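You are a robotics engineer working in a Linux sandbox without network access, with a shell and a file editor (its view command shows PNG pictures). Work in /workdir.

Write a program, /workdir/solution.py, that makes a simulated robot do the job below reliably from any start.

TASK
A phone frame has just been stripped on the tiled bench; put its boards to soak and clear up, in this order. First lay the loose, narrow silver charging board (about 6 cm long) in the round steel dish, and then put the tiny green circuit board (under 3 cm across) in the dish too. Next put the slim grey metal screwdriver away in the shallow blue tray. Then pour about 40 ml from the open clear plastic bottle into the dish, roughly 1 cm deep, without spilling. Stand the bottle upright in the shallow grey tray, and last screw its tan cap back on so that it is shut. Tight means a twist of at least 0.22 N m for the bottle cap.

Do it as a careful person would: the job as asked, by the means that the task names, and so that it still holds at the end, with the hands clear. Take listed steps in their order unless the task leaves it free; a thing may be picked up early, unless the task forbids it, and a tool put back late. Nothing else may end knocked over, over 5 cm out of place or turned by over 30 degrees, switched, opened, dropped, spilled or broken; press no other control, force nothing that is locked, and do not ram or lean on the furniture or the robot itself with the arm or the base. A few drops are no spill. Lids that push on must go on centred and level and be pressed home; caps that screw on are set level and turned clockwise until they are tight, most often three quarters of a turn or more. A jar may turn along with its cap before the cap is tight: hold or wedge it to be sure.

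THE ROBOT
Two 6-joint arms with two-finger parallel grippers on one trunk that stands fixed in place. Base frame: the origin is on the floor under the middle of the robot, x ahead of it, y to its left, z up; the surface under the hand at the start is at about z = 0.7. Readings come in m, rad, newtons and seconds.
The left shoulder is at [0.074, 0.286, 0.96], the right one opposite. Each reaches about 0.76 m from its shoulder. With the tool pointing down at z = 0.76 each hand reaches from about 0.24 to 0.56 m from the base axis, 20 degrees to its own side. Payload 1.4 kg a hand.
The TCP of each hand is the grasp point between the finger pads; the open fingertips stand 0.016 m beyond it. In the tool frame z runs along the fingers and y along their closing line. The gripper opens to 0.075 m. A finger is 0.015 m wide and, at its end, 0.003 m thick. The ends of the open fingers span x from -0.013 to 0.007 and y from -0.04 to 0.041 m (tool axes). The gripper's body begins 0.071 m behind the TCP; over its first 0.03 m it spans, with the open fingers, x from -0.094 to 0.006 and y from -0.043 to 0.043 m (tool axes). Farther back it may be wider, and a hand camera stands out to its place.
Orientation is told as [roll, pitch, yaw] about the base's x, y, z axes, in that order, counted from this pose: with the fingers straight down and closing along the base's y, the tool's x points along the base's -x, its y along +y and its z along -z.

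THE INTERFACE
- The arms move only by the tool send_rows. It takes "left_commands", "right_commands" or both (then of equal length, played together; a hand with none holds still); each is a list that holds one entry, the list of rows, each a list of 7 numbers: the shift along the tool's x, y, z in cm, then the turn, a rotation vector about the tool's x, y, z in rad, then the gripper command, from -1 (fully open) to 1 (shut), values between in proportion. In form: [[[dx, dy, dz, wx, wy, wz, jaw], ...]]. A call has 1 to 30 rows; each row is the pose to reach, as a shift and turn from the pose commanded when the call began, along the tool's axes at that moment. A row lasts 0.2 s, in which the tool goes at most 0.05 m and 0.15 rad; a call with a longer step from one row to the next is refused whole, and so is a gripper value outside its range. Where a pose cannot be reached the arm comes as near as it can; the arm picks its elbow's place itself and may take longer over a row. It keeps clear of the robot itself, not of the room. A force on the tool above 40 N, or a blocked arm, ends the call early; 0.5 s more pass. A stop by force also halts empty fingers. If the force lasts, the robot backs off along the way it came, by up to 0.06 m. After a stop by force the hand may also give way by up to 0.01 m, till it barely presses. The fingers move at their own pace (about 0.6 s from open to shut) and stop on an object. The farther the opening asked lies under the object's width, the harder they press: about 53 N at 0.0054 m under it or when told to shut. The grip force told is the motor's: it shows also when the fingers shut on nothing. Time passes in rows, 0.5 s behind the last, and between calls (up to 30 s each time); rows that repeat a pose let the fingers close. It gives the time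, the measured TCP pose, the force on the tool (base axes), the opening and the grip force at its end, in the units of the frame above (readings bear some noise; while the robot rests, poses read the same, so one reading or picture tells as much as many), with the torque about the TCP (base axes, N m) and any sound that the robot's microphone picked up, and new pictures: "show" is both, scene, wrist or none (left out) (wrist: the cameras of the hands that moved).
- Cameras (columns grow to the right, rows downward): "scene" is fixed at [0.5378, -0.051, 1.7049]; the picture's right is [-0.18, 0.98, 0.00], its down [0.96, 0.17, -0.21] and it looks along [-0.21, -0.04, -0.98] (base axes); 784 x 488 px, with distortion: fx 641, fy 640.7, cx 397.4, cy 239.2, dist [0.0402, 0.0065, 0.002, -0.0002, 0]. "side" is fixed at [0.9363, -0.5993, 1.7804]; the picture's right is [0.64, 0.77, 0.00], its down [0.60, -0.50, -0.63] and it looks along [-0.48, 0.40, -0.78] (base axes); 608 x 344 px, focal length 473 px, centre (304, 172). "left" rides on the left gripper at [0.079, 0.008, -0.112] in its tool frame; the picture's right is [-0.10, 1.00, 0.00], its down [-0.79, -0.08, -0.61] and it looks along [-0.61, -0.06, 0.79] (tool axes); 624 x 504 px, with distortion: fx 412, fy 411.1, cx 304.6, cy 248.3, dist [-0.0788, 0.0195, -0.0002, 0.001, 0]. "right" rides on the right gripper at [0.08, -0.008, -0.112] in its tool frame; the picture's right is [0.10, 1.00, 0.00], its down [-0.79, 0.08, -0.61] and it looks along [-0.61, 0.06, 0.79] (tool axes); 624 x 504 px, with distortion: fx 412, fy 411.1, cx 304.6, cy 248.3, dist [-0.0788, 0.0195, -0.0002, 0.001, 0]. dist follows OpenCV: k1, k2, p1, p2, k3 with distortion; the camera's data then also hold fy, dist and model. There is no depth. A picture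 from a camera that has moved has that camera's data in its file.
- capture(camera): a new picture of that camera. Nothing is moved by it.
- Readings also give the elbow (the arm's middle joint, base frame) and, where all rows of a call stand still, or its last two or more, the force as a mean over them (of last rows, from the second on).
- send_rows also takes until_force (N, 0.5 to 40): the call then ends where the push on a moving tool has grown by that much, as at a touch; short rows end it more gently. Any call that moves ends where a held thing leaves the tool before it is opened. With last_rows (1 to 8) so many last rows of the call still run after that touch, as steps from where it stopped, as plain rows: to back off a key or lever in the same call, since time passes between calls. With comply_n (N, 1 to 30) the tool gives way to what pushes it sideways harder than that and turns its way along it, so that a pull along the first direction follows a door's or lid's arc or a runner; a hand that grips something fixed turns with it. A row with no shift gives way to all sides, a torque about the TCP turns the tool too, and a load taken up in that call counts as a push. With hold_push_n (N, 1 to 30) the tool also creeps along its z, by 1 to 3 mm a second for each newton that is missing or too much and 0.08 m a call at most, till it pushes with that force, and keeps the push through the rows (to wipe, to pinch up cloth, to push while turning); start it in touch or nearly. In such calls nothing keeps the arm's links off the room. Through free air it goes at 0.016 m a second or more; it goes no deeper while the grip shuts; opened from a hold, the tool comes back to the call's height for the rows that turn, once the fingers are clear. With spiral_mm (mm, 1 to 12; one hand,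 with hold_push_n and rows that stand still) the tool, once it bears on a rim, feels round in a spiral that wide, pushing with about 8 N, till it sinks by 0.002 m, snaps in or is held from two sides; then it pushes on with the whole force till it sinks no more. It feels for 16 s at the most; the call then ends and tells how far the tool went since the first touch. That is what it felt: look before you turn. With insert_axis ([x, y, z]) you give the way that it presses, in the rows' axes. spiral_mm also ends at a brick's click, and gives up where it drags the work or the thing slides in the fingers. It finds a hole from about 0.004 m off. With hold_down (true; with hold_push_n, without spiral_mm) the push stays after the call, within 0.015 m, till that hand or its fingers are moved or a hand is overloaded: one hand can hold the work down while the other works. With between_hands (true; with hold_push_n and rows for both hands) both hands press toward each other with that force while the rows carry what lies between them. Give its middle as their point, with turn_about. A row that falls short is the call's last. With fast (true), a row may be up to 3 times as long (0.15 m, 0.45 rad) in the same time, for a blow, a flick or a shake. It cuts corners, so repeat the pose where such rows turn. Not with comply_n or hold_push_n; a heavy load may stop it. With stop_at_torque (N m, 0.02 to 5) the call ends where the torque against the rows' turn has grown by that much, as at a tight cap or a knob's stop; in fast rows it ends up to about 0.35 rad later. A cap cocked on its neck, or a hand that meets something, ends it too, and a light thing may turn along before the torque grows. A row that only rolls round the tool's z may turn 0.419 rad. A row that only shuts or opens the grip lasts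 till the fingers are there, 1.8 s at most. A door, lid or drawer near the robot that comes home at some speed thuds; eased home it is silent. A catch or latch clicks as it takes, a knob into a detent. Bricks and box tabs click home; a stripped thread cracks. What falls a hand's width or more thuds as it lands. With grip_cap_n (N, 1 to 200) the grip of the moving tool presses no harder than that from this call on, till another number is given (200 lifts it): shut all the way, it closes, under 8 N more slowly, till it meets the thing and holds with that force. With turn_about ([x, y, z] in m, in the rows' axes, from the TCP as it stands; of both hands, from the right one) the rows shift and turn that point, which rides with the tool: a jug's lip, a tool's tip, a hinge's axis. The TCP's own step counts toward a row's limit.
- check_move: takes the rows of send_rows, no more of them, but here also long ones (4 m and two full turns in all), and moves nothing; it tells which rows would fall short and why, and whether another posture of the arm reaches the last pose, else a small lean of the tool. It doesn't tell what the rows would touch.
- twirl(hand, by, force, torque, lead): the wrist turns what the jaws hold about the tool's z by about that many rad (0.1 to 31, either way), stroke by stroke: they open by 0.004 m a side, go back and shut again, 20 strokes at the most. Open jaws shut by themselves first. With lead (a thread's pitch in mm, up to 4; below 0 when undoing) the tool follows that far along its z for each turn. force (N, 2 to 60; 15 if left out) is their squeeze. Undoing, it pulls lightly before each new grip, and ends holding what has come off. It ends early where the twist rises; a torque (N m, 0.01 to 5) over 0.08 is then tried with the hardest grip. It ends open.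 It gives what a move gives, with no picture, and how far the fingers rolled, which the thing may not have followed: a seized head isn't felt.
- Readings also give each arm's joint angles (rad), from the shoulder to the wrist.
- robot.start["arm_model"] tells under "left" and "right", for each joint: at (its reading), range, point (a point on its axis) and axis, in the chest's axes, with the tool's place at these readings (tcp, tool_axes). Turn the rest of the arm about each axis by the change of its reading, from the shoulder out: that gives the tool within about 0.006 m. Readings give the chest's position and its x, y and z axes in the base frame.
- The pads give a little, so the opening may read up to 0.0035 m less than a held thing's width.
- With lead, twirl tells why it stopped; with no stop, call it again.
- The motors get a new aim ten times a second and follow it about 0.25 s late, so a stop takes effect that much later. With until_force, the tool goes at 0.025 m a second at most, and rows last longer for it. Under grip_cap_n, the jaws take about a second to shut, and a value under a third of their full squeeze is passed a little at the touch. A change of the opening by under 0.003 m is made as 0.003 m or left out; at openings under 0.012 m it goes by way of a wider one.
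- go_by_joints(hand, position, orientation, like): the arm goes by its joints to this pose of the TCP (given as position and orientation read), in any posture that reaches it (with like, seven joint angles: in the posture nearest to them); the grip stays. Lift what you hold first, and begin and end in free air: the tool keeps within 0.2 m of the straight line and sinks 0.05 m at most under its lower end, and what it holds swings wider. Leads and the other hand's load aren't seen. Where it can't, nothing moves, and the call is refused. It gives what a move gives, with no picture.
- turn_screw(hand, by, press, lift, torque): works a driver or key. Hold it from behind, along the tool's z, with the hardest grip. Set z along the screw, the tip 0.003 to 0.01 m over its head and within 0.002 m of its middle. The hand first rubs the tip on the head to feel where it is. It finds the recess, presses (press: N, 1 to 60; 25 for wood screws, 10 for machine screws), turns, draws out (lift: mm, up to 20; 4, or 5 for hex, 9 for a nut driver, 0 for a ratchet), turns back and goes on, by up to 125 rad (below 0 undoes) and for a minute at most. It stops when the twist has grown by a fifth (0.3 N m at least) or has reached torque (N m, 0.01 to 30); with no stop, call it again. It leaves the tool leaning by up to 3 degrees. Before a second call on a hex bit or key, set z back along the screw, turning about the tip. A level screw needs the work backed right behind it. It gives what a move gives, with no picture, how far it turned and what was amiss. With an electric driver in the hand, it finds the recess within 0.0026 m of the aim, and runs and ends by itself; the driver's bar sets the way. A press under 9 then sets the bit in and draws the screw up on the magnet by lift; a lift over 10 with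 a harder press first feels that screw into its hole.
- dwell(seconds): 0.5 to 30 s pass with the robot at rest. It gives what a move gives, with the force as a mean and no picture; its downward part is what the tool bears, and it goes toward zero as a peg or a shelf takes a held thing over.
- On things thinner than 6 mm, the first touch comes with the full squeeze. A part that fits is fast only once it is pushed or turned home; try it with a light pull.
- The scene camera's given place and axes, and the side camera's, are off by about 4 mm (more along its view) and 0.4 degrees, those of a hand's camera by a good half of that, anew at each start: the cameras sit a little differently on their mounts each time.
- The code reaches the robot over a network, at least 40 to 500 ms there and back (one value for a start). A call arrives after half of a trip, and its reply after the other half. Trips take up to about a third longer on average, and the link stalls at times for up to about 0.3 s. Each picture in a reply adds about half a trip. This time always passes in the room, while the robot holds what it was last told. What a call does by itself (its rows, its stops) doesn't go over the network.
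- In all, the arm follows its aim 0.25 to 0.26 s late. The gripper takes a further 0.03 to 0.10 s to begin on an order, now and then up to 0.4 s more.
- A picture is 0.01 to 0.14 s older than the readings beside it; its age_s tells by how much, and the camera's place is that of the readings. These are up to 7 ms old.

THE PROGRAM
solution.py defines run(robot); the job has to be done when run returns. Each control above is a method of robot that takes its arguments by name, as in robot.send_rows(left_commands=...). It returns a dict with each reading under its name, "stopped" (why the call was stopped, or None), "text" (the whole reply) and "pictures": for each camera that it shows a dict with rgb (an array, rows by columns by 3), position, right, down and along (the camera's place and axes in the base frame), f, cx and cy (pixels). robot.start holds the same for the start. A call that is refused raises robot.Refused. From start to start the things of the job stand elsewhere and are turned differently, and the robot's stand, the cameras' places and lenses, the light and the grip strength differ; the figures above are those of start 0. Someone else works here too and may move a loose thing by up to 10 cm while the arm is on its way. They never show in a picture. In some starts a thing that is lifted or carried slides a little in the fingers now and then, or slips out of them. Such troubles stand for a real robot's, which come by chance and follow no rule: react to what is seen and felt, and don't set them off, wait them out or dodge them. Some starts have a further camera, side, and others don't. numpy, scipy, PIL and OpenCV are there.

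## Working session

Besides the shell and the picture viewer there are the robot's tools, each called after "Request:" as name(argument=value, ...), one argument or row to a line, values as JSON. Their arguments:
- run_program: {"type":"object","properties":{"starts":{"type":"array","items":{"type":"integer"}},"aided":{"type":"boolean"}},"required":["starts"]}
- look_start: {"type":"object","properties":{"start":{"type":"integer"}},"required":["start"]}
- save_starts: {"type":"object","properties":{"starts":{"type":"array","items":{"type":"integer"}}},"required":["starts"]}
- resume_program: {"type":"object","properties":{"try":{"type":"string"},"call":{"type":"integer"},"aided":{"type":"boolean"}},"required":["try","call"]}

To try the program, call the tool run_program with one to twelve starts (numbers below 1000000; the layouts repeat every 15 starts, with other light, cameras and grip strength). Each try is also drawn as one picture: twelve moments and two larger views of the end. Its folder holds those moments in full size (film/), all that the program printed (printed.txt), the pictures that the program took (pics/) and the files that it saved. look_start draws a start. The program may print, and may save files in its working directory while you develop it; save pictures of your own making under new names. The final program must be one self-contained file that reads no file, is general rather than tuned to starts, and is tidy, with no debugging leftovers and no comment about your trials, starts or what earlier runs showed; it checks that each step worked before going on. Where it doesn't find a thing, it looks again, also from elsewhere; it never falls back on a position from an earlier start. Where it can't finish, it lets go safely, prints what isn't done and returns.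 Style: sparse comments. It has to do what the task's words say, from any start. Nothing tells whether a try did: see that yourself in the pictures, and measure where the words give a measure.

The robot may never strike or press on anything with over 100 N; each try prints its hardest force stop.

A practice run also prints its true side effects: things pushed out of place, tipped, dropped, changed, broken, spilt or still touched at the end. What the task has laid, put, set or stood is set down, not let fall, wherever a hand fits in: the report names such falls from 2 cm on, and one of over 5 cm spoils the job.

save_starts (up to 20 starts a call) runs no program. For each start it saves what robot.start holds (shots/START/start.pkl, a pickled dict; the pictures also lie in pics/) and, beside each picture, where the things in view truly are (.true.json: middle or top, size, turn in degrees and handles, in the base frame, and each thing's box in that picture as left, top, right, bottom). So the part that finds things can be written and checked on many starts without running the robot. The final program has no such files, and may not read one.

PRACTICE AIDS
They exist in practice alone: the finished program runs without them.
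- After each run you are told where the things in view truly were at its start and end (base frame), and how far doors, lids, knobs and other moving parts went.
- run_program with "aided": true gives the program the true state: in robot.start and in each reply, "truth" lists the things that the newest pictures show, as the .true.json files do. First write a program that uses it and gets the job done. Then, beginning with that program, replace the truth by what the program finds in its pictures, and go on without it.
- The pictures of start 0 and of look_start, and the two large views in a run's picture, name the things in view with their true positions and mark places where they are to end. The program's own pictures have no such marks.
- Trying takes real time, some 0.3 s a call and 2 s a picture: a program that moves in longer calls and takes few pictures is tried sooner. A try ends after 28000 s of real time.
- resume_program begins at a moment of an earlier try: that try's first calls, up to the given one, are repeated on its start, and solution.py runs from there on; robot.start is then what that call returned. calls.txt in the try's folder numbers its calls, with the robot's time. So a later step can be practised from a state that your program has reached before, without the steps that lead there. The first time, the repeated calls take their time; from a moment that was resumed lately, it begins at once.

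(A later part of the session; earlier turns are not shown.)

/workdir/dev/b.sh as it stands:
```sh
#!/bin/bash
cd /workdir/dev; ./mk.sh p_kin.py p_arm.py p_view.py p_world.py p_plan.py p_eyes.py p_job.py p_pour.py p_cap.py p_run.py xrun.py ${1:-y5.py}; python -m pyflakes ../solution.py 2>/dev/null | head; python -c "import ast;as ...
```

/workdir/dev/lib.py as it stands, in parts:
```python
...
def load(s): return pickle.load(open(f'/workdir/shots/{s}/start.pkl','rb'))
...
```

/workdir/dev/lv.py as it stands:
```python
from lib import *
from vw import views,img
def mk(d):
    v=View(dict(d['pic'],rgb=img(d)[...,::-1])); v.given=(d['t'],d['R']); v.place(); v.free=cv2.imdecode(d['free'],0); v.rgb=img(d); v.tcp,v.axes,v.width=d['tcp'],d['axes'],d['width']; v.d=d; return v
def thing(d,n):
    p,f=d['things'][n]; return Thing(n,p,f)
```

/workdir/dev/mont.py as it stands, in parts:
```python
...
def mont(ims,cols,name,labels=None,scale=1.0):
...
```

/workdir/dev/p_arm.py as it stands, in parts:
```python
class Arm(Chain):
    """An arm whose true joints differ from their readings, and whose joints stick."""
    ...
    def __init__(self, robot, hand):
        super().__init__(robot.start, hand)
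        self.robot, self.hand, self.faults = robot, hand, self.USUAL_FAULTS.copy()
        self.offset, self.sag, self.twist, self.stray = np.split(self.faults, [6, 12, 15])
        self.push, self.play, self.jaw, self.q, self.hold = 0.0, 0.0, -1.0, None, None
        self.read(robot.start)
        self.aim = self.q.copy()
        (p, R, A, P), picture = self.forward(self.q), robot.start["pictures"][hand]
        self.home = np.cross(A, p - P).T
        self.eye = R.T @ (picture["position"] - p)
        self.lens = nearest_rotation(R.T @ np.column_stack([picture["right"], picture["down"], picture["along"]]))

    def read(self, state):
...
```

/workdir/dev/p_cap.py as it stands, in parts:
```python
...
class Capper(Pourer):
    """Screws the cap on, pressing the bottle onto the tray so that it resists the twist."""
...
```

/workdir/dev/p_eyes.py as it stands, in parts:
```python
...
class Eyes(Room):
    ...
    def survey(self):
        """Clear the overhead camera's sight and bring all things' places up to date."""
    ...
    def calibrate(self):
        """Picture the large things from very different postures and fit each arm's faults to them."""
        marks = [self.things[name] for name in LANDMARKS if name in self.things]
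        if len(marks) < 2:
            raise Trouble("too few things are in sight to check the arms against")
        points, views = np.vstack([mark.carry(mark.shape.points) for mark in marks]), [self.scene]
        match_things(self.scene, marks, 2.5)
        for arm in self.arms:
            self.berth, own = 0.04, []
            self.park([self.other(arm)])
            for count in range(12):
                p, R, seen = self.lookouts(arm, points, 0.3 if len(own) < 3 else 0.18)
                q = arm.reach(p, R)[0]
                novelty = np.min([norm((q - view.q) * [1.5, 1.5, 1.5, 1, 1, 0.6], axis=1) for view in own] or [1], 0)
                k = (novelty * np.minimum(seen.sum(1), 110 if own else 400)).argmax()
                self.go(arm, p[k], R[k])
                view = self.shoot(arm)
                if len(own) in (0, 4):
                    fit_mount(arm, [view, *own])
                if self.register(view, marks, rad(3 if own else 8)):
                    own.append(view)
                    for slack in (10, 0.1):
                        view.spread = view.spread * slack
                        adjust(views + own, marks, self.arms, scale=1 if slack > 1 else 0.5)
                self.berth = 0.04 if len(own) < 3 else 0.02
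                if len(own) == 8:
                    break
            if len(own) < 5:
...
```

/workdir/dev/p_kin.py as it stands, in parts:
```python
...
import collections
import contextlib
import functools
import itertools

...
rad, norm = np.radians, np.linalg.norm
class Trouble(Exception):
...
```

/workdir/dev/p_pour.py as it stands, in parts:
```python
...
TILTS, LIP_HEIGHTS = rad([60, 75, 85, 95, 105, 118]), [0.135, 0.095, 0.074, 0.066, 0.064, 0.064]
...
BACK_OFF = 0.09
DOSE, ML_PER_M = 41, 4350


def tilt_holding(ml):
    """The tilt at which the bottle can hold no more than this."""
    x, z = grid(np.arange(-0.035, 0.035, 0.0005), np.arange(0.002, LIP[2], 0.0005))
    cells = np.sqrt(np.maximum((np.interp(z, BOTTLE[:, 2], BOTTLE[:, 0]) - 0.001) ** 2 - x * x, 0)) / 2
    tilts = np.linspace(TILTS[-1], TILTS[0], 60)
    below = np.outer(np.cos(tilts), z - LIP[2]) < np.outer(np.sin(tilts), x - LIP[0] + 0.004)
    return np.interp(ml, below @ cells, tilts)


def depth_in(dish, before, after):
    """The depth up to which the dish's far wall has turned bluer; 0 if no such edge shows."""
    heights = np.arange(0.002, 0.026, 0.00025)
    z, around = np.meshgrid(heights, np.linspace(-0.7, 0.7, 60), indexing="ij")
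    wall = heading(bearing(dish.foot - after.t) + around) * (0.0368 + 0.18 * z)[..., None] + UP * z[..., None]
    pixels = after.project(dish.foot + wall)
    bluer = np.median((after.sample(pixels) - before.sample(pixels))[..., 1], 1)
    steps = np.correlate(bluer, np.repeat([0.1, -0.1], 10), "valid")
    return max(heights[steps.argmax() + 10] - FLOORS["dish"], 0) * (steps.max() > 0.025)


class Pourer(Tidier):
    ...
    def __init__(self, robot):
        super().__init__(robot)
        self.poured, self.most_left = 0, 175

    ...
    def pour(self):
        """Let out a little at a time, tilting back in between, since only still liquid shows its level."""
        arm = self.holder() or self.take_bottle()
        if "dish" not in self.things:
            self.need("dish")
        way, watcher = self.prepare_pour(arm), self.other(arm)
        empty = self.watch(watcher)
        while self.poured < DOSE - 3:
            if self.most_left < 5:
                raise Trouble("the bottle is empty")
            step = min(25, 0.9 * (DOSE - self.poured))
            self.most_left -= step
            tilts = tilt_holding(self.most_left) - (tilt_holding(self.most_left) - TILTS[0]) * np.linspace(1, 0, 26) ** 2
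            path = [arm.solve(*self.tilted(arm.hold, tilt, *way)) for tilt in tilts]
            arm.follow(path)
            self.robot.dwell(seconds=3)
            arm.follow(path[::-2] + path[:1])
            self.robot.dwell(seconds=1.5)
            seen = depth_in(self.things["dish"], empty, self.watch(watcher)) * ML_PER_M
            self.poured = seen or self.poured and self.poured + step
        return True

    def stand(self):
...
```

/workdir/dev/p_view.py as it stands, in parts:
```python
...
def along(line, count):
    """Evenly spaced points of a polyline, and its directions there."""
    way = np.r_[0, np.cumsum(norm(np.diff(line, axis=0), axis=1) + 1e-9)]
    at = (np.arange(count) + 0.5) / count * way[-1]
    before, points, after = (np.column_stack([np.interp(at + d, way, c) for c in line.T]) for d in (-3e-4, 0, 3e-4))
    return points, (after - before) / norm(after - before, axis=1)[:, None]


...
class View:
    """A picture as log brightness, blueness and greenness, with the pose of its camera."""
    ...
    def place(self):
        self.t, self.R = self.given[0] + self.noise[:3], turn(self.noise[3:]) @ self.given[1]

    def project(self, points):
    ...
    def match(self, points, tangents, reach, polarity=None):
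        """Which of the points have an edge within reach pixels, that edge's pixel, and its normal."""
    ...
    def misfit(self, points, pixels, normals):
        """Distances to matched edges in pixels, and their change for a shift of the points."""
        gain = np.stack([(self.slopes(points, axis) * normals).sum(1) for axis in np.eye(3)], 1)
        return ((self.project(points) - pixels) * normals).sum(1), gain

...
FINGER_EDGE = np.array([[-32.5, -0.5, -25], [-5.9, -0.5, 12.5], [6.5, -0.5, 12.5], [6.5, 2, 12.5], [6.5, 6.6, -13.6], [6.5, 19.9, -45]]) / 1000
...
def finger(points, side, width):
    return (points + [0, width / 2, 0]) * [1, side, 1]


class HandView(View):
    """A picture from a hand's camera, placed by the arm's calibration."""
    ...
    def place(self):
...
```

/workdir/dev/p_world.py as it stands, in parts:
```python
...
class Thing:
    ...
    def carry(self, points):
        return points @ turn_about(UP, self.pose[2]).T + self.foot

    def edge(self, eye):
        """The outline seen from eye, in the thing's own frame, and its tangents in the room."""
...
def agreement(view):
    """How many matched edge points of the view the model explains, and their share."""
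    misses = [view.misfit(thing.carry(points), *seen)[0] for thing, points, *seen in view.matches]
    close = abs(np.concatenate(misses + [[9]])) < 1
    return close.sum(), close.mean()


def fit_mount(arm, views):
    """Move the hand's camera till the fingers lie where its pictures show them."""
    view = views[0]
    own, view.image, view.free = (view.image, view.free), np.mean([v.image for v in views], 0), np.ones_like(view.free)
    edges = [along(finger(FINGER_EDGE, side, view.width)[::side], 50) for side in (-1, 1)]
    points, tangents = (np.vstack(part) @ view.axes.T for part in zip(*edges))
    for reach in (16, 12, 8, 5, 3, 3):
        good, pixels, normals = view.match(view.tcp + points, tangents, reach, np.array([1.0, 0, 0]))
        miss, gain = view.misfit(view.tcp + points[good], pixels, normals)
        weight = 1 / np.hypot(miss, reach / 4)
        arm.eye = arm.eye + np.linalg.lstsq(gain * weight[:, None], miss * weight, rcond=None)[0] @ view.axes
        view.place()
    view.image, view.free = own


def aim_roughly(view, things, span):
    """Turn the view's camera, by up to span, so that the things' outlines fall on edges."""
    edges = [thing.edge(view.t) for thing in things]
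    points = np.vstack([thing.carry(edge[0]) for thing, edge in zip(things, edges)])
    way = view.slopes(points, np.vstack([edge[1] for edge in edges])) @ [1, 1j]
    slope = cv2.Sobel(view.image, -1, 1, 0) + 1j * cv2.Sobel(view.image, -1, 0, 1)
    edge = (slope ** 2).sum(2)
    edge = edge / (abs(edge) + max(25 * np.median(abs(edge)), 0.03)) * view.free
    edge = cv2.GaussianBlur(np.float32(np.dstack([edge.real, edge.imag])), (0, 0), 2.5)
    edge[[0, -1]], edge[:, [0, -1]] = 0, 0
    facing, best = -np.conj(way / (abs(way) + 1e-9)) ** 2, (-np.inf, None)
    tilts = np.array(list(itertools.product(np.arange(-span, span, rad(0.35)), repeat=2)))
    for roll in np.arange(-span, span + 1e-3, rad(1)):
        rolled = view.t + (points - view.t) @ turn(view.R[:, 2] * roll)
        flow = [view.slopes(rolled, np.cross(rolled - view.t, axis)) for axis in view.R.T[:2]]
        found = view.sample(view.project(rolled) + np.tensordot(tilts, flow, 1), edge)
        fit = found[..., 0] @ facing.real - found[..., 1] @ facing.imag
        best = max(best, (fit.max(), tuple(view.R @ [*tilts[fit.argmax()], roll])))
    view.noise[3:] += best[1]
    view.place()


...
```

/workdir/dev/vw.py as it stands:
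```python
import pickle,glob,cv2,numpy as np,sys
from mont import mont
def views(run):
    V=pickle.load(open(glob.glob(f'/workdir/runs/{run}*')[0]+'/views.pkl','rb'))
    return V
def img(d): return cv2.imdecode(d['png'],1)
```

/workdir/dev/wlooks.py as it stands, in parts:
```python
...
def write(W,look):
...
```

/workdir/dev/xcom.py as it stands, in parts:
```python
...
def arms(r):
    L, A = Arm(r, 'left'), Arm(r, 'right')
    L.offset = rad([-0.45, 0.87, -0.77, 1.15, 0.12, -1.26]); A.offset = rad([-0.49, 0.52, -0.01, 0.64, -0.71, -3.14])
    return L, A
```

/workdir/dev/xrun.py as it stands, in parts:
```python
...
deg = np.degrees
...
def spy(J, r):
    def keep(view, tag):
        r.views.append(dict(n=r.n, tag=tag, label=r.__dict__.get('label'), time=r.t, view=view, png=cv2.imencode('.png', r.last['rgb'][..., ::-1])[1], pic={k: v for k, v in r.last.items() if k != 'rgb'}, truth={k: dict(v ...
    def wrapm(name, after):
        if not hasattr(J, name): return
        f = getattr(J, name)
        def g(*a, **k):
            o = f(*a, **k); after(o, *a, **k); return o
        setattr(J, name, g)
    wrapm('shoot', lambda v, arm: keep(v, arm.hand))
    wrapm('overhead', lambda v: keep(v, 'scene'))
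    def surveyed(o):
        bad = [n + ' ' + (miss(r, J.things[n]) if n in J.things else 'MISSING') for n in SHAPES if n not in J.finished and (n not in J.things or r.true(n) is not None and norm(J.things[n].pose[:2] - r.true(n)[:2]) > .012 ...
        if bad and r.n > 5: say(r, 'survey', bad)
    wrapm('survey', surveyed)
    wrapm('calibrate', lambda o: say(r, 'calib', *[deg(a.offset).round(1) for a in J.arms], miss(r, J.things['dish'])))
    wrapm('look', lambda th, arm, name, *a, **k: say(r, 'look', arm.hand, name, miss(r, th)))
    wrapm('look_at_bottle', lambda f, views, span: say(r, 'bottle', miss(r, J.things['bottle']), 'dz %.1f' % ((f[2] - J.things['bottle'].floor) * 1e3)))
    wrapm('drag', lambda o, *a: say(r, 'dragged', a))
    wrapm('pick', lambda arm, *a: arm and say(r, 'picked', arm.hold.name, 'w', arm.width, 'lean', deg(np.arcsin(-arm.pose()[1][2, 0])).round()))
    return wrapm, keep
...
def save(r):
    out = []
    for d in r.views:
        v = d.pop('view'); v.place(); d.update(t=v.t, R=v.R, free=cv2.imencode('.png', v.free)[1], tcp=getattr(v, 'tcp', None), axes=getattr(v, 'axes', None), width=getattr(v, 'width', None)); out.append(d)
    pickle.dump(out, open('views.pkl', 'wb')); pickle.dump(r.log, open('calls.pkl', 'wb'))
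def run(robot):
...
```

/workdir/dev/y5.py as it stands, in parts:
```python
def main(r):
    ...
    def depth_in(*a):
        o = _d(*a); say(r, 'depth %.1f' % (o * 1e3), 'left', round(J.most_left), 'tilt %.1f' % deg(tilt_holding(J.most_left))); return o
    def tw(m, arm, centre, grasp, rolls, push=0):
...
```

View /workdir/v/m.png

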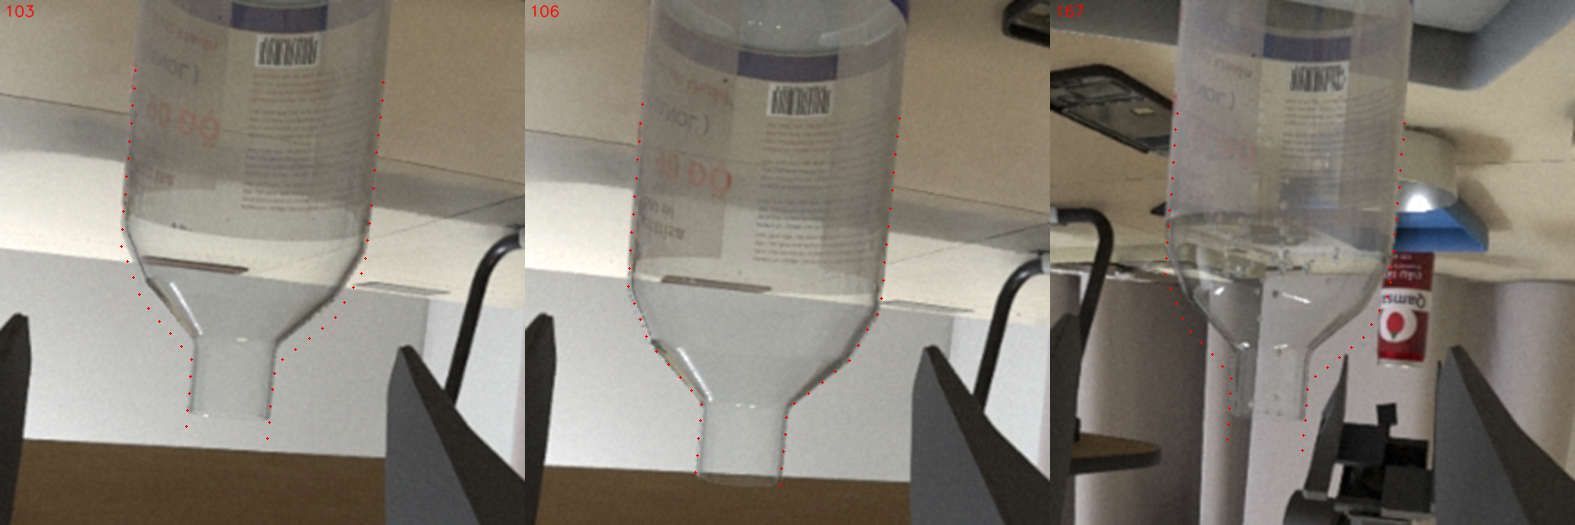

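```bash
cd /workdir/dev; python - <<'E'
s=open('xrun.py').read()
s=s.replace("pickle.dump(r.log, open('calls.pkl', 'wb'))","pickle.dump(r.log, open('calls.pkl', 'wb')); pickle.dump(r.start, open('start.pkl', 'wb'))")
open('xrun.py','w').write(s)
E
cat > rp.py <<'E'
from lv import *
import glob
class End(Exception): pass
class Replay:
    class Refused(Exception): pass
    def __init__(s,run):
        s.dir=d=glob.glob(f'/workdir/runs/{run}*')[0]; s.C=pickle.load(open(d+'/calls.pkl','rb')); s.V={v['n']:v for v in pickle.load(open(d+'/views.pkl','rb'))}
        s.start=pickle.load(open(d+'/start.pkl','rb')) if os.path.exists(d+'/start.pkl') else load(int(d.split('start')[1])); s.n=0; s.stop=10**9
    def __getattr__(s,name):
        def f(**k):
            if s.n>=min(len(s.C),s.stop): raise End()
            n,kk,o=s.C[s.n]; s.n+=1
            assert n==name,(s.n,n,name)
            if n=='capture': v=s.V[s.n]; o=dict(o,pictures={kk['camera']:dict(v['pic'],rgb=img(v)[...,::-1].copy())})
            return o
        return f
    def view(s,J,n):
        d=s.V[n]; pic=dict(d['pic'],rgb=img(d)[...,::-1].copy())
        if d['tag']=='scene':
            v=View(pic); v.noise[:]=J.scene.noise if J.scene else 0; v.place()
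        else:
            a=J.arms[d['tag']=='right']; a.q=None; a.play=0.; a.read(s.start)
            for nm,k,o in s.C[:n]:
                if nm=='send_rows' and a.hand+'_commands' in k: a.read(o)
            v=HandView(pic,a)
        v.rgb=img(d); v.d=d; return v
E
cat > t29.py <<'E'
from rp import *
import lib
r=Replay(sys.argv[1]); J=Capper(r); S=[]
sh=J.shoot
def shoot(a): v=sh(a); S.append(v); return v
J.shoot=shoot
J.survey(); J.calibrate()
for v in S:
    v.place(); a=v.arm; print(a.hand[0],'q',deg(v.q).round(),'lean %.0f'%deg(np.arccos(-v.axes[2,2])),'load',a.load(v.q).round(1)[1:5],'noise',(v.noise[:3]*1e3).round(1),deg(v.noise[3:]).round(2),agreement(v)[0],round(agreement(v)[1],2),[t[0].name[:4] for t in v.matches])
for a in J.arms: print(deg(a.offset).round(2),deg(a.sag).round(2),deg(a.twist).round(2),a.stray*1e3)
for n in map(int,sys.argv[2:]):
    v=r.view(J,n); print(n,'q',deg(v.q).round(),v.arm.load(v.q).round(1)[1:5])
E
OMP_NUM_THREADS=1 python t29.py 032 106 167
```

```text
l q [41. 40. 65. 76. 97. 43.] lean 6 load [10.5  5.1 -0.  -0. ] noise [-0.6 -0.4  0.5] [-0.05  0.03  0.06] 212 0.84 ['blue', 'grey', 'phon', 'dish']
l q [  9.   7. 160. -35.  77. -74.] lean 50 load [4.6 3.5 1.2 0. ] noise [ 0.2 -0.   0.2] [-0.04  0.03  0.01] 237 0.94 ['blue', 'grey', 'phon', 'dish']
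l q [ 51.  34. 121. -25. 111.  61.] lean 52 load [ 9.2  4.4  1.2 -0.1] noise [-0.3 -0.1 -0.2] [-0.   -0.   -0.04] 108 0.83 ['grey', 'phon', 'dish']
l q [ -8.   7. 120.  47.  71.   6.] lean 21 load [5.8 4.8 0.2 0.2] noise [-0.1 -0.2 -0.1] [ 0.  0. -0.] 240 0.93 ['blue', 'phon', 'dish']
l q [ 56.  26. 103.  36. 114. -72.] lean 28 load [ 8.8  5.   0.4 -0.3] noise [ 0.3  0.5 -0.2] [ 0.05 -0.05 -0.01] 157 0.89 ['blue', 'grey', 'phon', 'dish']
l q [ 33. -26. 154.  17.  91.  63.] lean 35 load [1.9 5.6 1.  0.1] noise [0.2 0.4 0.2] [ 0.07 -0.06  0.02] 225 0.9 ['blue', 'grey', 'phon', 'dish']
l q [ 22.  55.  61.  46.  72. -87.] lean 26 load [12.5  5.5  0.6  0.1] noise [ 0.7  0.2 -0.3] [ 0.   -0.05  0.07] 181 0.94 ['blue', 'grey', 'phon', 'dish']
l q [ 40.   9. 113.  47. 102.  63.] lean 15 load [ 6.5  5.2  0.3 -0.1] noise [-0.4 -0.3  0. ] [-0.01  0.03 -0.06] 219 0.97 ['blue', 'phon', 'dish']
r q [33. 50. 50. 73. 75. 34.] lean 14 load [11.8  5.3  0.2  0.2] noise [ 0.7 -0.8 -0.2] [-0.01 -0.05 -0.08] 175 0.78 ['blue', 'phon', 'dish']
r q [ 12.  15. 156. -42.  80. -72.] lean 49 load [5.4 3.2 1.3 0. ] noise [-0.5  0.5  0.1] [0.06 0.01 0.04] 179 0.93 ['blue', 'grey', 'phon', 'dish']
r q [ 41.  -9. 129.  43.  98. 100.] lean 19 load [ 4.1  5.4  0.6 -0. ] noise [ 7.3 -7.6  1.1] [-0.1  -0.3   0.01] 185 0.9 ['grey', 'phon', 'dish']
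r q [ -7.  28. 110.  51.  73. -36.] lean 18 load [ 8.   4.  -0.2  0.1] noise [ 0.   0.8 -0.3] [0.02 0.03 0.08] 135 0.93 ['blue', 'grey', 'phon', 'dish']
r q [ 59.  32. 112.   8. 106. -32.] lean 30 load [ 9.1  4.6  0.7 -0.2] noise [-0.1  0.9 -0.1] [-0.   -0.    0.08] 92 0.62 ['blue', 'dish']
r q [ 36.  13. 164. -51. 112.  85.] lean 56 load [ 4.7  2.7  1.3 -0.1] noise [ 4.9 -6.4  4. ] [-0.61 -0.39 -0.63] 66 0.76 ['grey', 'phon']
r q [ 36. -24. 147.  38.  93. -82.] lean 17 load [ 1.9  5.4  0.6 -0.1] noise [-1.5 -0.9  0.2] [-0.04  0.06  0.03] 129 0.75 ['blue', 'grey', 'phon', 'dish']
r q [ -4.   8. 160. -19.  58.  71.] lean 41 load [4.1 3.  0.8 0.4] noise [ 5.8 -3.8  0.5] [-0.05 -0.16 -0.16] 146 0.94 ['grey', 'phon']
[ 0.06 -0.   -0.67 -0.21 -1.09 -3.5 ] [0.   0.02 0.03 0.16 0.45 0.06] [-0.26 -0.06  0.05] [-5.5945 -2.2185  1.182 ]
[ 0.28 -0.3  -1.16  1.79  2.12 -0.17] [0.   0.02 0.31 0.39 1.27 0.  ] [-0.4  -0.39 -0.7 ] [ 4.3404  4.3183 -6.1875]
106 q [  9.  22. 139. -40.  87.  -0.] [7.3 4.2 1.4 0. ]
167 q [-25.   3. 146.  21.  30. -79.] [4.3 3.9 0.3 0.5]
```

```bash
cd /workdir/dev; cat >> t29.py <<'E'
ims=[]
for a in J.arms:
    a0=Arm(r,a.hand); print('eye shift',((a.eye-a0.eye)*1e3).round(1))
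for v in S[8:]:
    I=np.uint8(np.clip(np.exp(v.image[...,0])*1.3,0,255)); I=cv2.cvtColor(I,8)
    for th,pts,pix,nr in v.matches:
        for p in v.project(th.carry(th.edge(v.t)[0])): cv2.circle(I,tuple(np.int32(p.round())),1,(0,0,255),-1)
    for side in (-1,1):
        for p in v.project(v.tcp+along(finger(FINGER_EDGE,side,v.width),30)[0]@v.axes.T): cv2.circle(I,tuple(np.int32(p.round())),1,(0,255,0),-1)
    ims.append(I[:420])
mont(ims,3,'m',None,.85)
E
OMP_NUM_THREADS=1 python t29.py 032 | tail -2
```

```text
eye shift [-3.4 -0.3  2.9]
eye shift [  4.1   1.5 -12.9]
```

View /workdir/v/m.png

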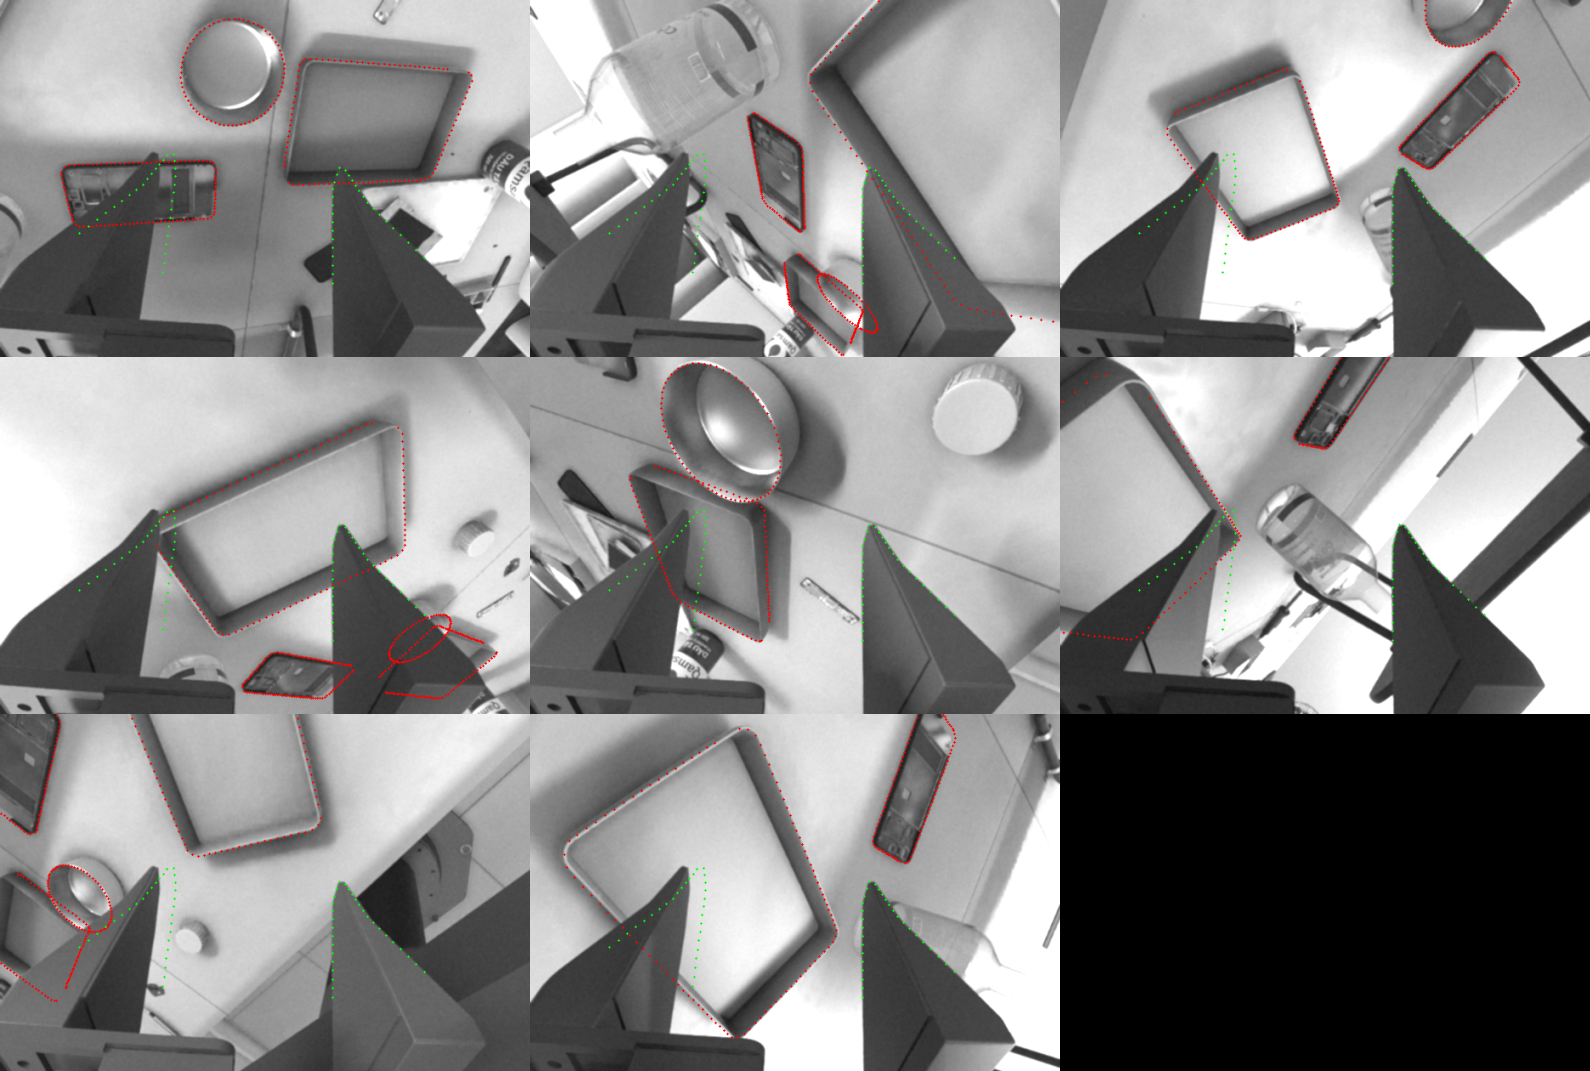

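```bash
cd /workdir/dev; python - <<'E'
s=open('p_arm.py').read()
s=s.replace("self.eye = R.T @ (picture[\"position\"] - p)","self.eye = self.told_eye = R.T @ (picture[\"position\"] - p)")
open('p_arm.py','w').write(s)
s=open('p_world.py').read()
a=s.index('def fit_mount'); b=s.index('def aim_roughly')
s=s[:a]+'''def fit_mount(arm, views):
    """Move the hand's camera till the fingers lie where its pictures, laid over each other, show them."""
    arm.eye, view = arm.told_eye, copy.copy(views[0])
    view.image, view.free = np.mean([each.image for each in views], 0), np.ones_like(view.free)
    edges = [along(finger(FINGER_EDGE, side, view.width)[::side], 50) for side in (-1, 1)]
    points, tangents = (np.vstack(part) @ view.axes.T for part in zip(*edges))
    for reach in (16, 16, 12, 8, 5, 3, 3):
        view.place()
        good, pixels, normals = view.match(view.tcp + points, tangents, reach, np.array([1.0, 0, 0]))
        miss, gain = view.misfit(view.tcp + points[good], pixels, normals)
        weight = 1 / np.hypot(miss, reach / 2)
        arm.eye = arm.eye + np.linalg.lstsq(gain * weight[:, None], miss * weight, rcond=None)[0] @ view.axes
    for each in views:
        each.place()


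'''+s[b:]
open('p_world.py','w').write(s)
s=open('p_kin.py').read()
s=s.replace('import contextlib\n','import contextlib\nimport copy\n')
open('p_kin.py','w').write(s)
s=open('p_eyes.py').read()
s=s.replace('''            self.berth, own = 0.04, []
''','''            self.berth, own, first = 0.04, [], HandView(self.robot.start["pictures"][arm.hand], arm)
''')
s=s.replace('''                if len(own) in (0, 4):
                    fit_mount(arm, [view, *own])
''','''                fit_mount(arm, [view, first, *own])
''')
open('p_eyes.py','w').write(s)
s=open('p_pour.py').read()
a=s.index('def tilt_holding'); b=s.index('def depth_in')
s=s[:a]+s[b:]
s=s.replace('DOSE, ML_PER_M = 41, 4350\n','DOSE, ML_PER_M = 41, 4350\nML_PER_DEGREE = rad([96, 100, 104, 108, 118]), [12, 8.5, 5.5, 3.5, 1.5]\n')
s=s.replace('self.poured, self.most_left = 0, 175','self.poured, self.tilt = 0, rad(88)')
a=s.index('            if self.most_left < 5'); b=s.index('            path = [arm.solve')
s=s[:a]+'''            if self.tilt >= TILTS[-1]:
                raise Trouble("the bottle is empty")
            step = min(24, DOSE - self.poured)
            self.tilt = min(self.tilt + rad(step / np.interp(self.tilt, *ML_PER_DEGREE)), TILTS[-1])
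            tilts = self.tilt - (self.tilt - TILTS[0]) * np.linspace(1, 0, 26) ** 2
'''+s[b:]
s=s.replace('''            self.poured = seen or self.poured and self.poured + step
''','''            self.poured = seen or self.poured and self.poured + step
        self.claims = {}
''')
open('p_pour.py','w').write(s)
s=open('y5.py').read()
s=s.replace("'left', round(J.most_left), 'tilt %.1f' % deg(tilt_holding(J.most_left))","'tilt %.1f' % deg(J.tilt)")
open('y5.py','w').write(s)
s=open('xrun.py').read()
s=s.replace("*[deg(a.offset).round(1) for a in J.arms], miss(r, J.things['dish'])))","*[deg(a.offset).round(1) for a in J.arms], 'eye', *[((a.eye - a.told_eye) * 1e3).round(1) for a in J.arms], 'noise', np.sort([norm(d['view'].noise[:3]) * 1e3 for d in r.views[1:]])[-3:].round(1), len(r.views) - 1, miss(r, J.things['dish'])))")
open('xrun.py','w').write(s)
E
OMP_NUM_THREADS=1 python t29.py 032 | tail -12 | cut -c1-150;  ./b.sh
```

```text
Traceback (most recent call last):
  File "/workdir/dev/t29.py", line 7, in <module>
    J.survey(); J.calibrate()
                ~~~~~~~~~~~^^
  File "all", line 891, in calibrate
  File "all", line 799, in go
  File "all", line 258, in glide
  File "all", line 246, in follow
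  File "all", line 223, in send
  File "/workdir/dev/rp.py", line 13, in f
    assert n==name,(s.n,n,name)
           ^^^^^^^
AssertionError: (28, 'capture', 'send_rows')
```

Request:
run_program(
  starts=[1],
  aided=true,
)

```text
start 1: the program ran to its end; ended at 255 s after 91 calls; force stops 0; side effects: none; picture: runs/033_start1/film.png
truly, at the start (base frame, m): charging board middle [0.343, 0.184, 0.702], turned 65.0 degrees; dish top [0.42, 0.032, 0.704], turned -11.0 degrees; small circuit board middle [0.289, 0.127, 0.701], turned 68.0 degrees; steel alcohol dish middle [0.42, 0.032, 0.716], turned -11.0 degrees; grey precision screwdriver middle [0.245, 0.183, 0.704], turned -8.0 degrees; board tray top [0.47, 0.19, 0.702], turned -90.0 degrees; alcohol bottle middle [0.565, -0.203, 0.778], turned 98.0 degrees; scrap tray top [0.374, -0.211, 0.702], turned 143.0 degrees; bottle cap middle [0.29, -0.01, 0.711], turned -90.0 degrees; grey scrap tray middle [0.374, -0.211, 0.712], turned 143.0 degrees; blue board tray middle [0.47, 0.19, 0.712], turned -90.0 degrees; foil tape strip middle [0.534, -0.012, 0.702], turned -90.0 degrees; foil tape tail middle [0.554, -0.012, 0.702], turned to -0.2 degrees (shut 0.0, open 100.0); foil tape tail middle [0.57, -0.012, 0.702], turned to 0.2 degrees (shut 0.0, open 100.0); stripped phone frame middle [0.55, -0.05, 0.703], turned -90.0 degrees; empty red can middle [0.516, 0.404, 0.768], turned -132.0 degrees
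truly, at the end (base frame, m): charging board middle [0.42, 0.032, 0.706], turned 11.0 degrees; dish top [0.42, 0.032, 0.704], turned -11.0 degrees; small circuit board middle [0.425, 0.04, 0.707], turned 64.0 degrees; steel alcohol dish middle [0.42, 0.032, 0.716], turned -11.0 degrees; grey precision screwdriver middle [0.245, 0.183, 0.704], turned -8.0 degrees; board tray top [0.47, 0.19, 0.702], turned -90.0 degrees; alcohol bottle middle [0.565, -0.203, 0.778], turned 98.0 degrees; scrap tray top [0.374, -0.211, 0.702], turned 143.0 degrees; empty red can middle [0.516, 0.404, 0.768], turned -132.0 degrees; grey scrap tray middle [0.374, -0.211, 0.712], turned 143.0 degrees; blue board tray middle [0.47, 0.19, 0.712], turned -90.0 degrees; narrow charger lead tip middle [0.543, -0.493, 0.703], turned 179.0 degrees
truly, parts that move: foil tape tail turns from 0 (shut) to 100 (open) degrees: -0.2 at the start, -0.2 to -0.2 on the way, -0.2 at the end; foil tape tail turns from 0 (shut) to 100 (open) degrees: 0.2 at the start, 0.2 to 0.2 on the way, 0.2 at the end; far board catch slides from 0 (shut) to 1 (open) mm: -0 at the start, -0 to -0 on the way, -0 at the end; near board catch slides from 0 (shut) to 1 (open) mm: -0 at the start, -0 to -0 on the way, -0 at the end; foil tape tail turns from 0 (shut) to 100 (open) degrees: -0.2 at the start, -0.2 to -0.2 on the way, -0.2 at the end
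Trying again: no hand can get at the screwdriver.
Trying again: no hand can get at the screwdriver.
Trying again: no hand can get at the screwdriver.
Trying again: no hand can get at the screwdriver.
Trying again: the screwdriver is not where it was seen.
Trying again: the screwdriver is not where it was seen.
Trying again: no hand can get at the screwdriver.
Trying again: no hand can get at the screwdriver.
Trying again: no hand can get at the screwdriver.
Trying again: no hand can get at the screwdriver.
Stopping: it would not work after several tries. Not done: putting the screwdriver in the blue tray; pouring 40 ml into the dish; standing the bottle in the grey tray; screwing the cap on.
```

```bash
cd /workdir/dev; cut -c1-220 ../runs/033*/notes.txt | grep -v "MISSING'\]" | head -30; cat train.py ds.py wlooks.py t13.py | cut -c1-260; cat > t30.py <<'E'
from lv import *
V=[d for d in views('033') if d['tag']=='scene']
v=mk(V[-1]); I=cv2.resize(v.rgb,None,fx=2,fy=2,interpolation=cv2.INTER_CUBIC)
for d in V:
    if 'screwdriver' in d['things']:
        b=thing(d,'screwdriver'); cv2.polylines(I,[np.int32((v.project(b.carry(b.shape.points))+.25)*2)],True,(0,0,255),1)
cv2.imwrite('/workdir/v/m.png',I)
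E
python t30.py
```

```text
[38 119s] calib [-0.  -0.1 -0.7 -0.3 -1.1 -3.6] [ 0.3  0.1 -0.5  2.   1.9 -0.6] eye [-3.4 -0.3  3. ] [-2.8  5.1 -0.1] noise [0.7 0.8 1.3] 16 err [-2.5  3. ] 
[40 126s] survey ['screwdriver err [-60.  -46.5] -81.0']
[42 131s] look left charger err [-1.   3.6] -1.0
[47 142s] picked charger w 0.015 lean -0.0
[49 146s] look left dish err [-2.7  3.3] 
[55 159s] survey ['charger MISSING', 'screwdriver err [-54. -42.] -85.0']
   changed mm2 1299
[56 159s] survey ['screwdriver err [-60. -42.] -81.0']
[58 168s] look left chip err [-2.1  2.9] 0.0
[63 178s] picked chip w 0.0214 lean -0.0
[65 182s] look left dish err [-2.9  1.8] 
[73 197s] survey ['chip MISSING', 'screwdriver err [-60. -42.] -81.0']
   changed mm2 748
[74 197s] survey ['screwdriver err [-60. -42.] -81.0']
[75 197s] survey ['screwdriver err [-60. -42.] -81.0']
[76 197s] survey ['screwdriver err [-60. -42.] -81.0']
[77 197s] survey ['screwdriver err [-60. -42.] -81.0']
[78 197s] survey ['screwdriver err [-54. -42.] -85.0']
[83 223s] survey ['screwdriver err [ -57.  -403.5] -85.0']
[88 244s] survey ['screwdriver err [-58.5  76.5] -81.0']
[89 244s] survey ['screwdriver err [-58.5  76.5] -81.0']
[90 244s] survey ['screwdriver err [-58.5  76.5] -81.0']
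[91 244s] survey ['screwdriver err [-58.5  72. ] -81.0']
from lib import *
import json,glob
cv2.setNumThreads(1)
CU=['blue','grey','tan','green','red','dark','bright','busy','sharp','hidden']; FE=['edge','hard']+['i_'+c for c in CU]+['a_'+c for c in CU]
ORDER=list(SHAPES); LO,HI=[.17,-.48],[.78,.5]
INIT={'blue tray':dict(i_blue=1,a_blue=-.5),'grey tray':dict(i_grey=.4,i_busy=-.5,i_blue=-1),'phone':dict(i_busy=.5,i_blue=-1,a_busy=-.3),'dish':dict(i_busy=.4,i_grey=.2,a_busy=-.3),'can':dict(i_red=1.5),'bottle':dict(i_grey=.6,i_busy=.3,a_busy=-.4),'chip':dic
def look(w,b): return (b,{k:w.get(k,0) for k in('edge','hard')},{c:w.get('i_'+c,0) for c in CU},{c:w.get('a_'+c,0) for c in CU})
def sets():
    for s in RUNS:
        T,arms,V=cached(s)
        for k,v in V.items():
            if k!='scene2' and not k.startswith('rbottle'): yield (s,k),T,v,(.006 if k!='side' else .014)
    for s in range(0,20):
        st=load(s); tr=layout(s%15)
        if s%15: tr['blue']=np.r_[tr['cap'][:2]+[.18,.2],-np.pi/2]
        tr['phone']=np.r_[tr['cap'][:2]+[.26,-.04],-np.pi/2]; tr['can']=np.r_[tr['cap'][:2]+[.226,.414],0]
        p=st['pictures']['scene']; v=View(p); v.rgb=p['rgb']
        for h in HANDS:
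            a=Arm(Fake(st),h); x,R,A,P=a.forward(a.q)
            for seg in ((P[1],P[2]),(P[2],P[3]),(P[3],P[5]),(P[5],x),(x+R@[.079,0,-.112],x+R@[-.05,0,-.09])):
                v.cover(v.free,np.vstack([np.array(seg)+d*.05 for d in np.vstack([np.eye(3),-np.eye(3)])]),6)
        yield (s,'start'),truths(tr),v,.014
def box(v):
    g=np.moveaxis(np.mgrid[LO[0]:HI[0]:.01,LO[1]:HI[1]:.01,.7:.8],0,-1)[:,:,0]; ok=v.shows(v.project(g))
    if v.arm: ok&=norm(g-v.t,axis=2)<.4
    if ok.sum()<10: return None
    return g[ok].min(0)[:2],g[ok].max(0)[:2]
def mine(names,W):
    D={n:[] for n in names}
    for key,T,v,tol in sets():
        b=box(v)
        if b is None: continue
        for n in names:
            sh=SHAPES[n]
            if sh.radius>.06 and v.arm and key[1][1:] not in('cal0','cal3','cal6','dish'): continue
            LOOKS[n]=look(*W[n]); free=v.without([Thing(m,T[m]) for m in ORDER[:min(ORDER.index(n),6)]])
            sc,pl=v.scores(n,*b,free)
            if len(sc)<2: continue
            pad=sh.half*sh.step; M=[v.cues(b[0]-pad,b[1]+pad,BENCH+z,sh.step,free) for z in sh.levels]; org=M[0][1][0,0]
            def feat(p):
                i,j=np.round((p[:2]-org)/sh.step).astype(int); w=np.s_[i-sh.half:i+sh.half+1,j-sh.half:j+sh.half+1]; k=sh.stamps(p[2])
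                return np.mean([[(m[c][w].real*k[0]+m[c][w].imag*k[1]).sum() for c in('edge','hard')]+[(m[c][w]*k[r]).sum() for r in(2,3) for c in CU] for m,_ in M],0)
            d=norm(pl[:,:2]-T[n][:2],axis=1); ok=d<tol+(.006 if sh.levels[0]!=sh.height or n=='screwdriver' else 0)
            if ok.any():
                k=np.where(ok,sc,-99).argmax(); f=feat(pl[k])
                if f[FE.index('i_hidden')]<.2: D[n].append((1,f,key,pl[k],sc[k]))
            sc=np.where(d>max(.03,sh.radius*(1.3 if len(sh.levels)==1 else 2.2)),sc,-99)
            for _ in range(5):
                k=sc.argmax()
                if sc[k]<-90: break
                D[n].append((0,feat(pl[k]),key,pl[k],sc[k])); sc[norm(pl[:,:2]-pl[k,:2],axis=1)<.02]=-99
    return D
def fit(rows,use=None,l1=.004,l2=.002):
    from scipy.optimize import minimize
    y=np.array([r[0] for r in rows])*2-1.; X=np.array([r[1] for r in rows]); m=np.array([use is None or f in use for f in FE]); X=np.c_[X[:,m],np.ones(len(X))]; wt=np.where(y>0,2,1.)
    def f(w):
        h=np.maximum(0,1-y*(X@w)); a=np.sqrt(w[:-1]**2+1e-4); return (wt*h**2).sum()/30+l1*a.sum()+l2*(w[:-1]**2).sum(),-2*(wt*h*y)@X/30+np.r_[l1*w[:-1]/a+2*l2*w[:-1],0]
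    w=minimize(f,np.zeros(X.shape[1]),jac=True,method='L-BFGS-B').x; return dict(zip(np.array(FE)[m].tolist(),w[:-1].tolist())),w[-1]
def report(n,rows,W):
    w=np.array([W[0].get(f,0) for f in FE]); sc=np.array([r[1]@w+W[1] for r in rows]); y=np.array([r[0] for r in rows])
    print(n,'pos',y.sum(),np.sort(sc[y==1])[:6].round(2),'neg',np.sort(sc[y==0])[::-1][:6].round(2)); print('    ',{k:round(v,1) for k,v in W[0].items() if abs(v)>.12},round(W[1],2)); return sc,y
if __name__=='__main__':
    names=sys.argv[2:]; tag=sys.argv[1]
    try: W,ALL=pickle.load(open(f'train{tag}.pkl','rb'))
    except FileNotFoundError: W={n:({'edge':1,**INIT[n]},0) for n in names}; ALL={n:[] for n in names}
    for it in range(int(os.environ.get('ROUNDS',1))):
        D=mine(names,W)
        for n in names: ALL[n]=[r for r in ALL[n] if not r[0]]+D[n]; W[n]=fit(ALL[n])
        pickle.dump((W,ALL),open(f'train{tag}.pkl','wb'))
    for n in names: report(n,ALL[n],W[n])
import pickle,glob,numpy as np
RUNS={16:'014_start16',22:'014_start22',17:'016_start17',23:'017_start23',26:'017_start26',27:'017_start27',29:'017_start29',35:'017_start35',39:'017_start39'}
N=dict(bottle='alcohol bottle',blue='blue board tray',grey='grey scrap tray',cap='bottle cap',charger='charging board',chip='small circuit board',driver='grey precision screwdriver',dish='steel alcohol dish',phone='stripped phone frame',can='empty red can')
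def data(s):
    L=pickle.load(open(f'/workdir/runs/{RUNS[s]}/log.pkl','rb')); T={}
    for n,k,o in L:
        for t in o.get('truth') or []: T[t['name']]=t
    tr={k:np.array([*T[n]['centre'][:2],np.radians(T[n]['yaw'])]) for k,n in N.items() if n in T}
    if 'blue' not in tr: tr['blue']=np.array([*(tr['cap'][:2]+[.18,.2]),-np.pi/2])
    tr.setdefault('phone',np.array([*(tr['cap'][:2]+[.26,-.04]),-np.pi/2])); tr.setdefault('can',np.array([*(tr['cap'][:2]+[.226,.414]),0]))
    caps=[(k['camera'],o) for n,k,o in L if n=='capture']
    return L[0][2],caps,tr
import re
def write(W,look):
    out=[]
    for n,(w,b) in W.items():
        b,*parts=look(w,b)
        f=lambda d:'dict('+', '.join(f'{k}={round(float(v),1):g}' for k,v in d.items() if round(v,1))+')'
        out.append(f'    "{n}": ({b:.1f}, {f(parts[0])}, {f(parts[1])},\n{" "*(len(n)+9)}{f(parts[2])}),')
    s=open('/workdir/dev/p_view.py').read()
    s=re.sub(r'#LOOKS\n.*#END\n','#LOOKS\nLOOKS = {\n'+'\n'.join(out)+'\n}\n#END\n',s,flags=re.S); open('/workdir/dev/p_view.py','w').write(s)
from train import *
import wlooks
WW={}
for tag in 'AB':
  W,ALL=pickle.load(open(f'train{tag}.pkl','rb'))
  for n in W:
    rows=[r for r in ALL[n] if r[2][1]!='side']
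    if n=='screwdriver':
        ch={}
        for r in ALL['charger']:
            if r[0]: ch[r[2][0]]=r[3][:2]
        rows=[r for r in rows if r[0] or r[2][0] not in ch or norm(r[3][:2]-ch[r[2][0]])>.05]
    if n in('screwdriver','charger'):
        rows=[r for r in rows if not r[0] or (r[1][FE.index('i_hidden')]<.03 and r[1][FE.index('a_hidden')]<.15 and r[2] not in[(5,'start'),(18,'start'),(19,'start'),(14,'start')])]
    Wn=fit(rows,l1=.01); Wn=fit(rows,[k for k,v in Wn[0].items() if abs(v)>.8 and 'hidden' not in k],l1=.002); report(n,rows,Wn); WW[n]=Wn
wlooks.write(WW,look)
```

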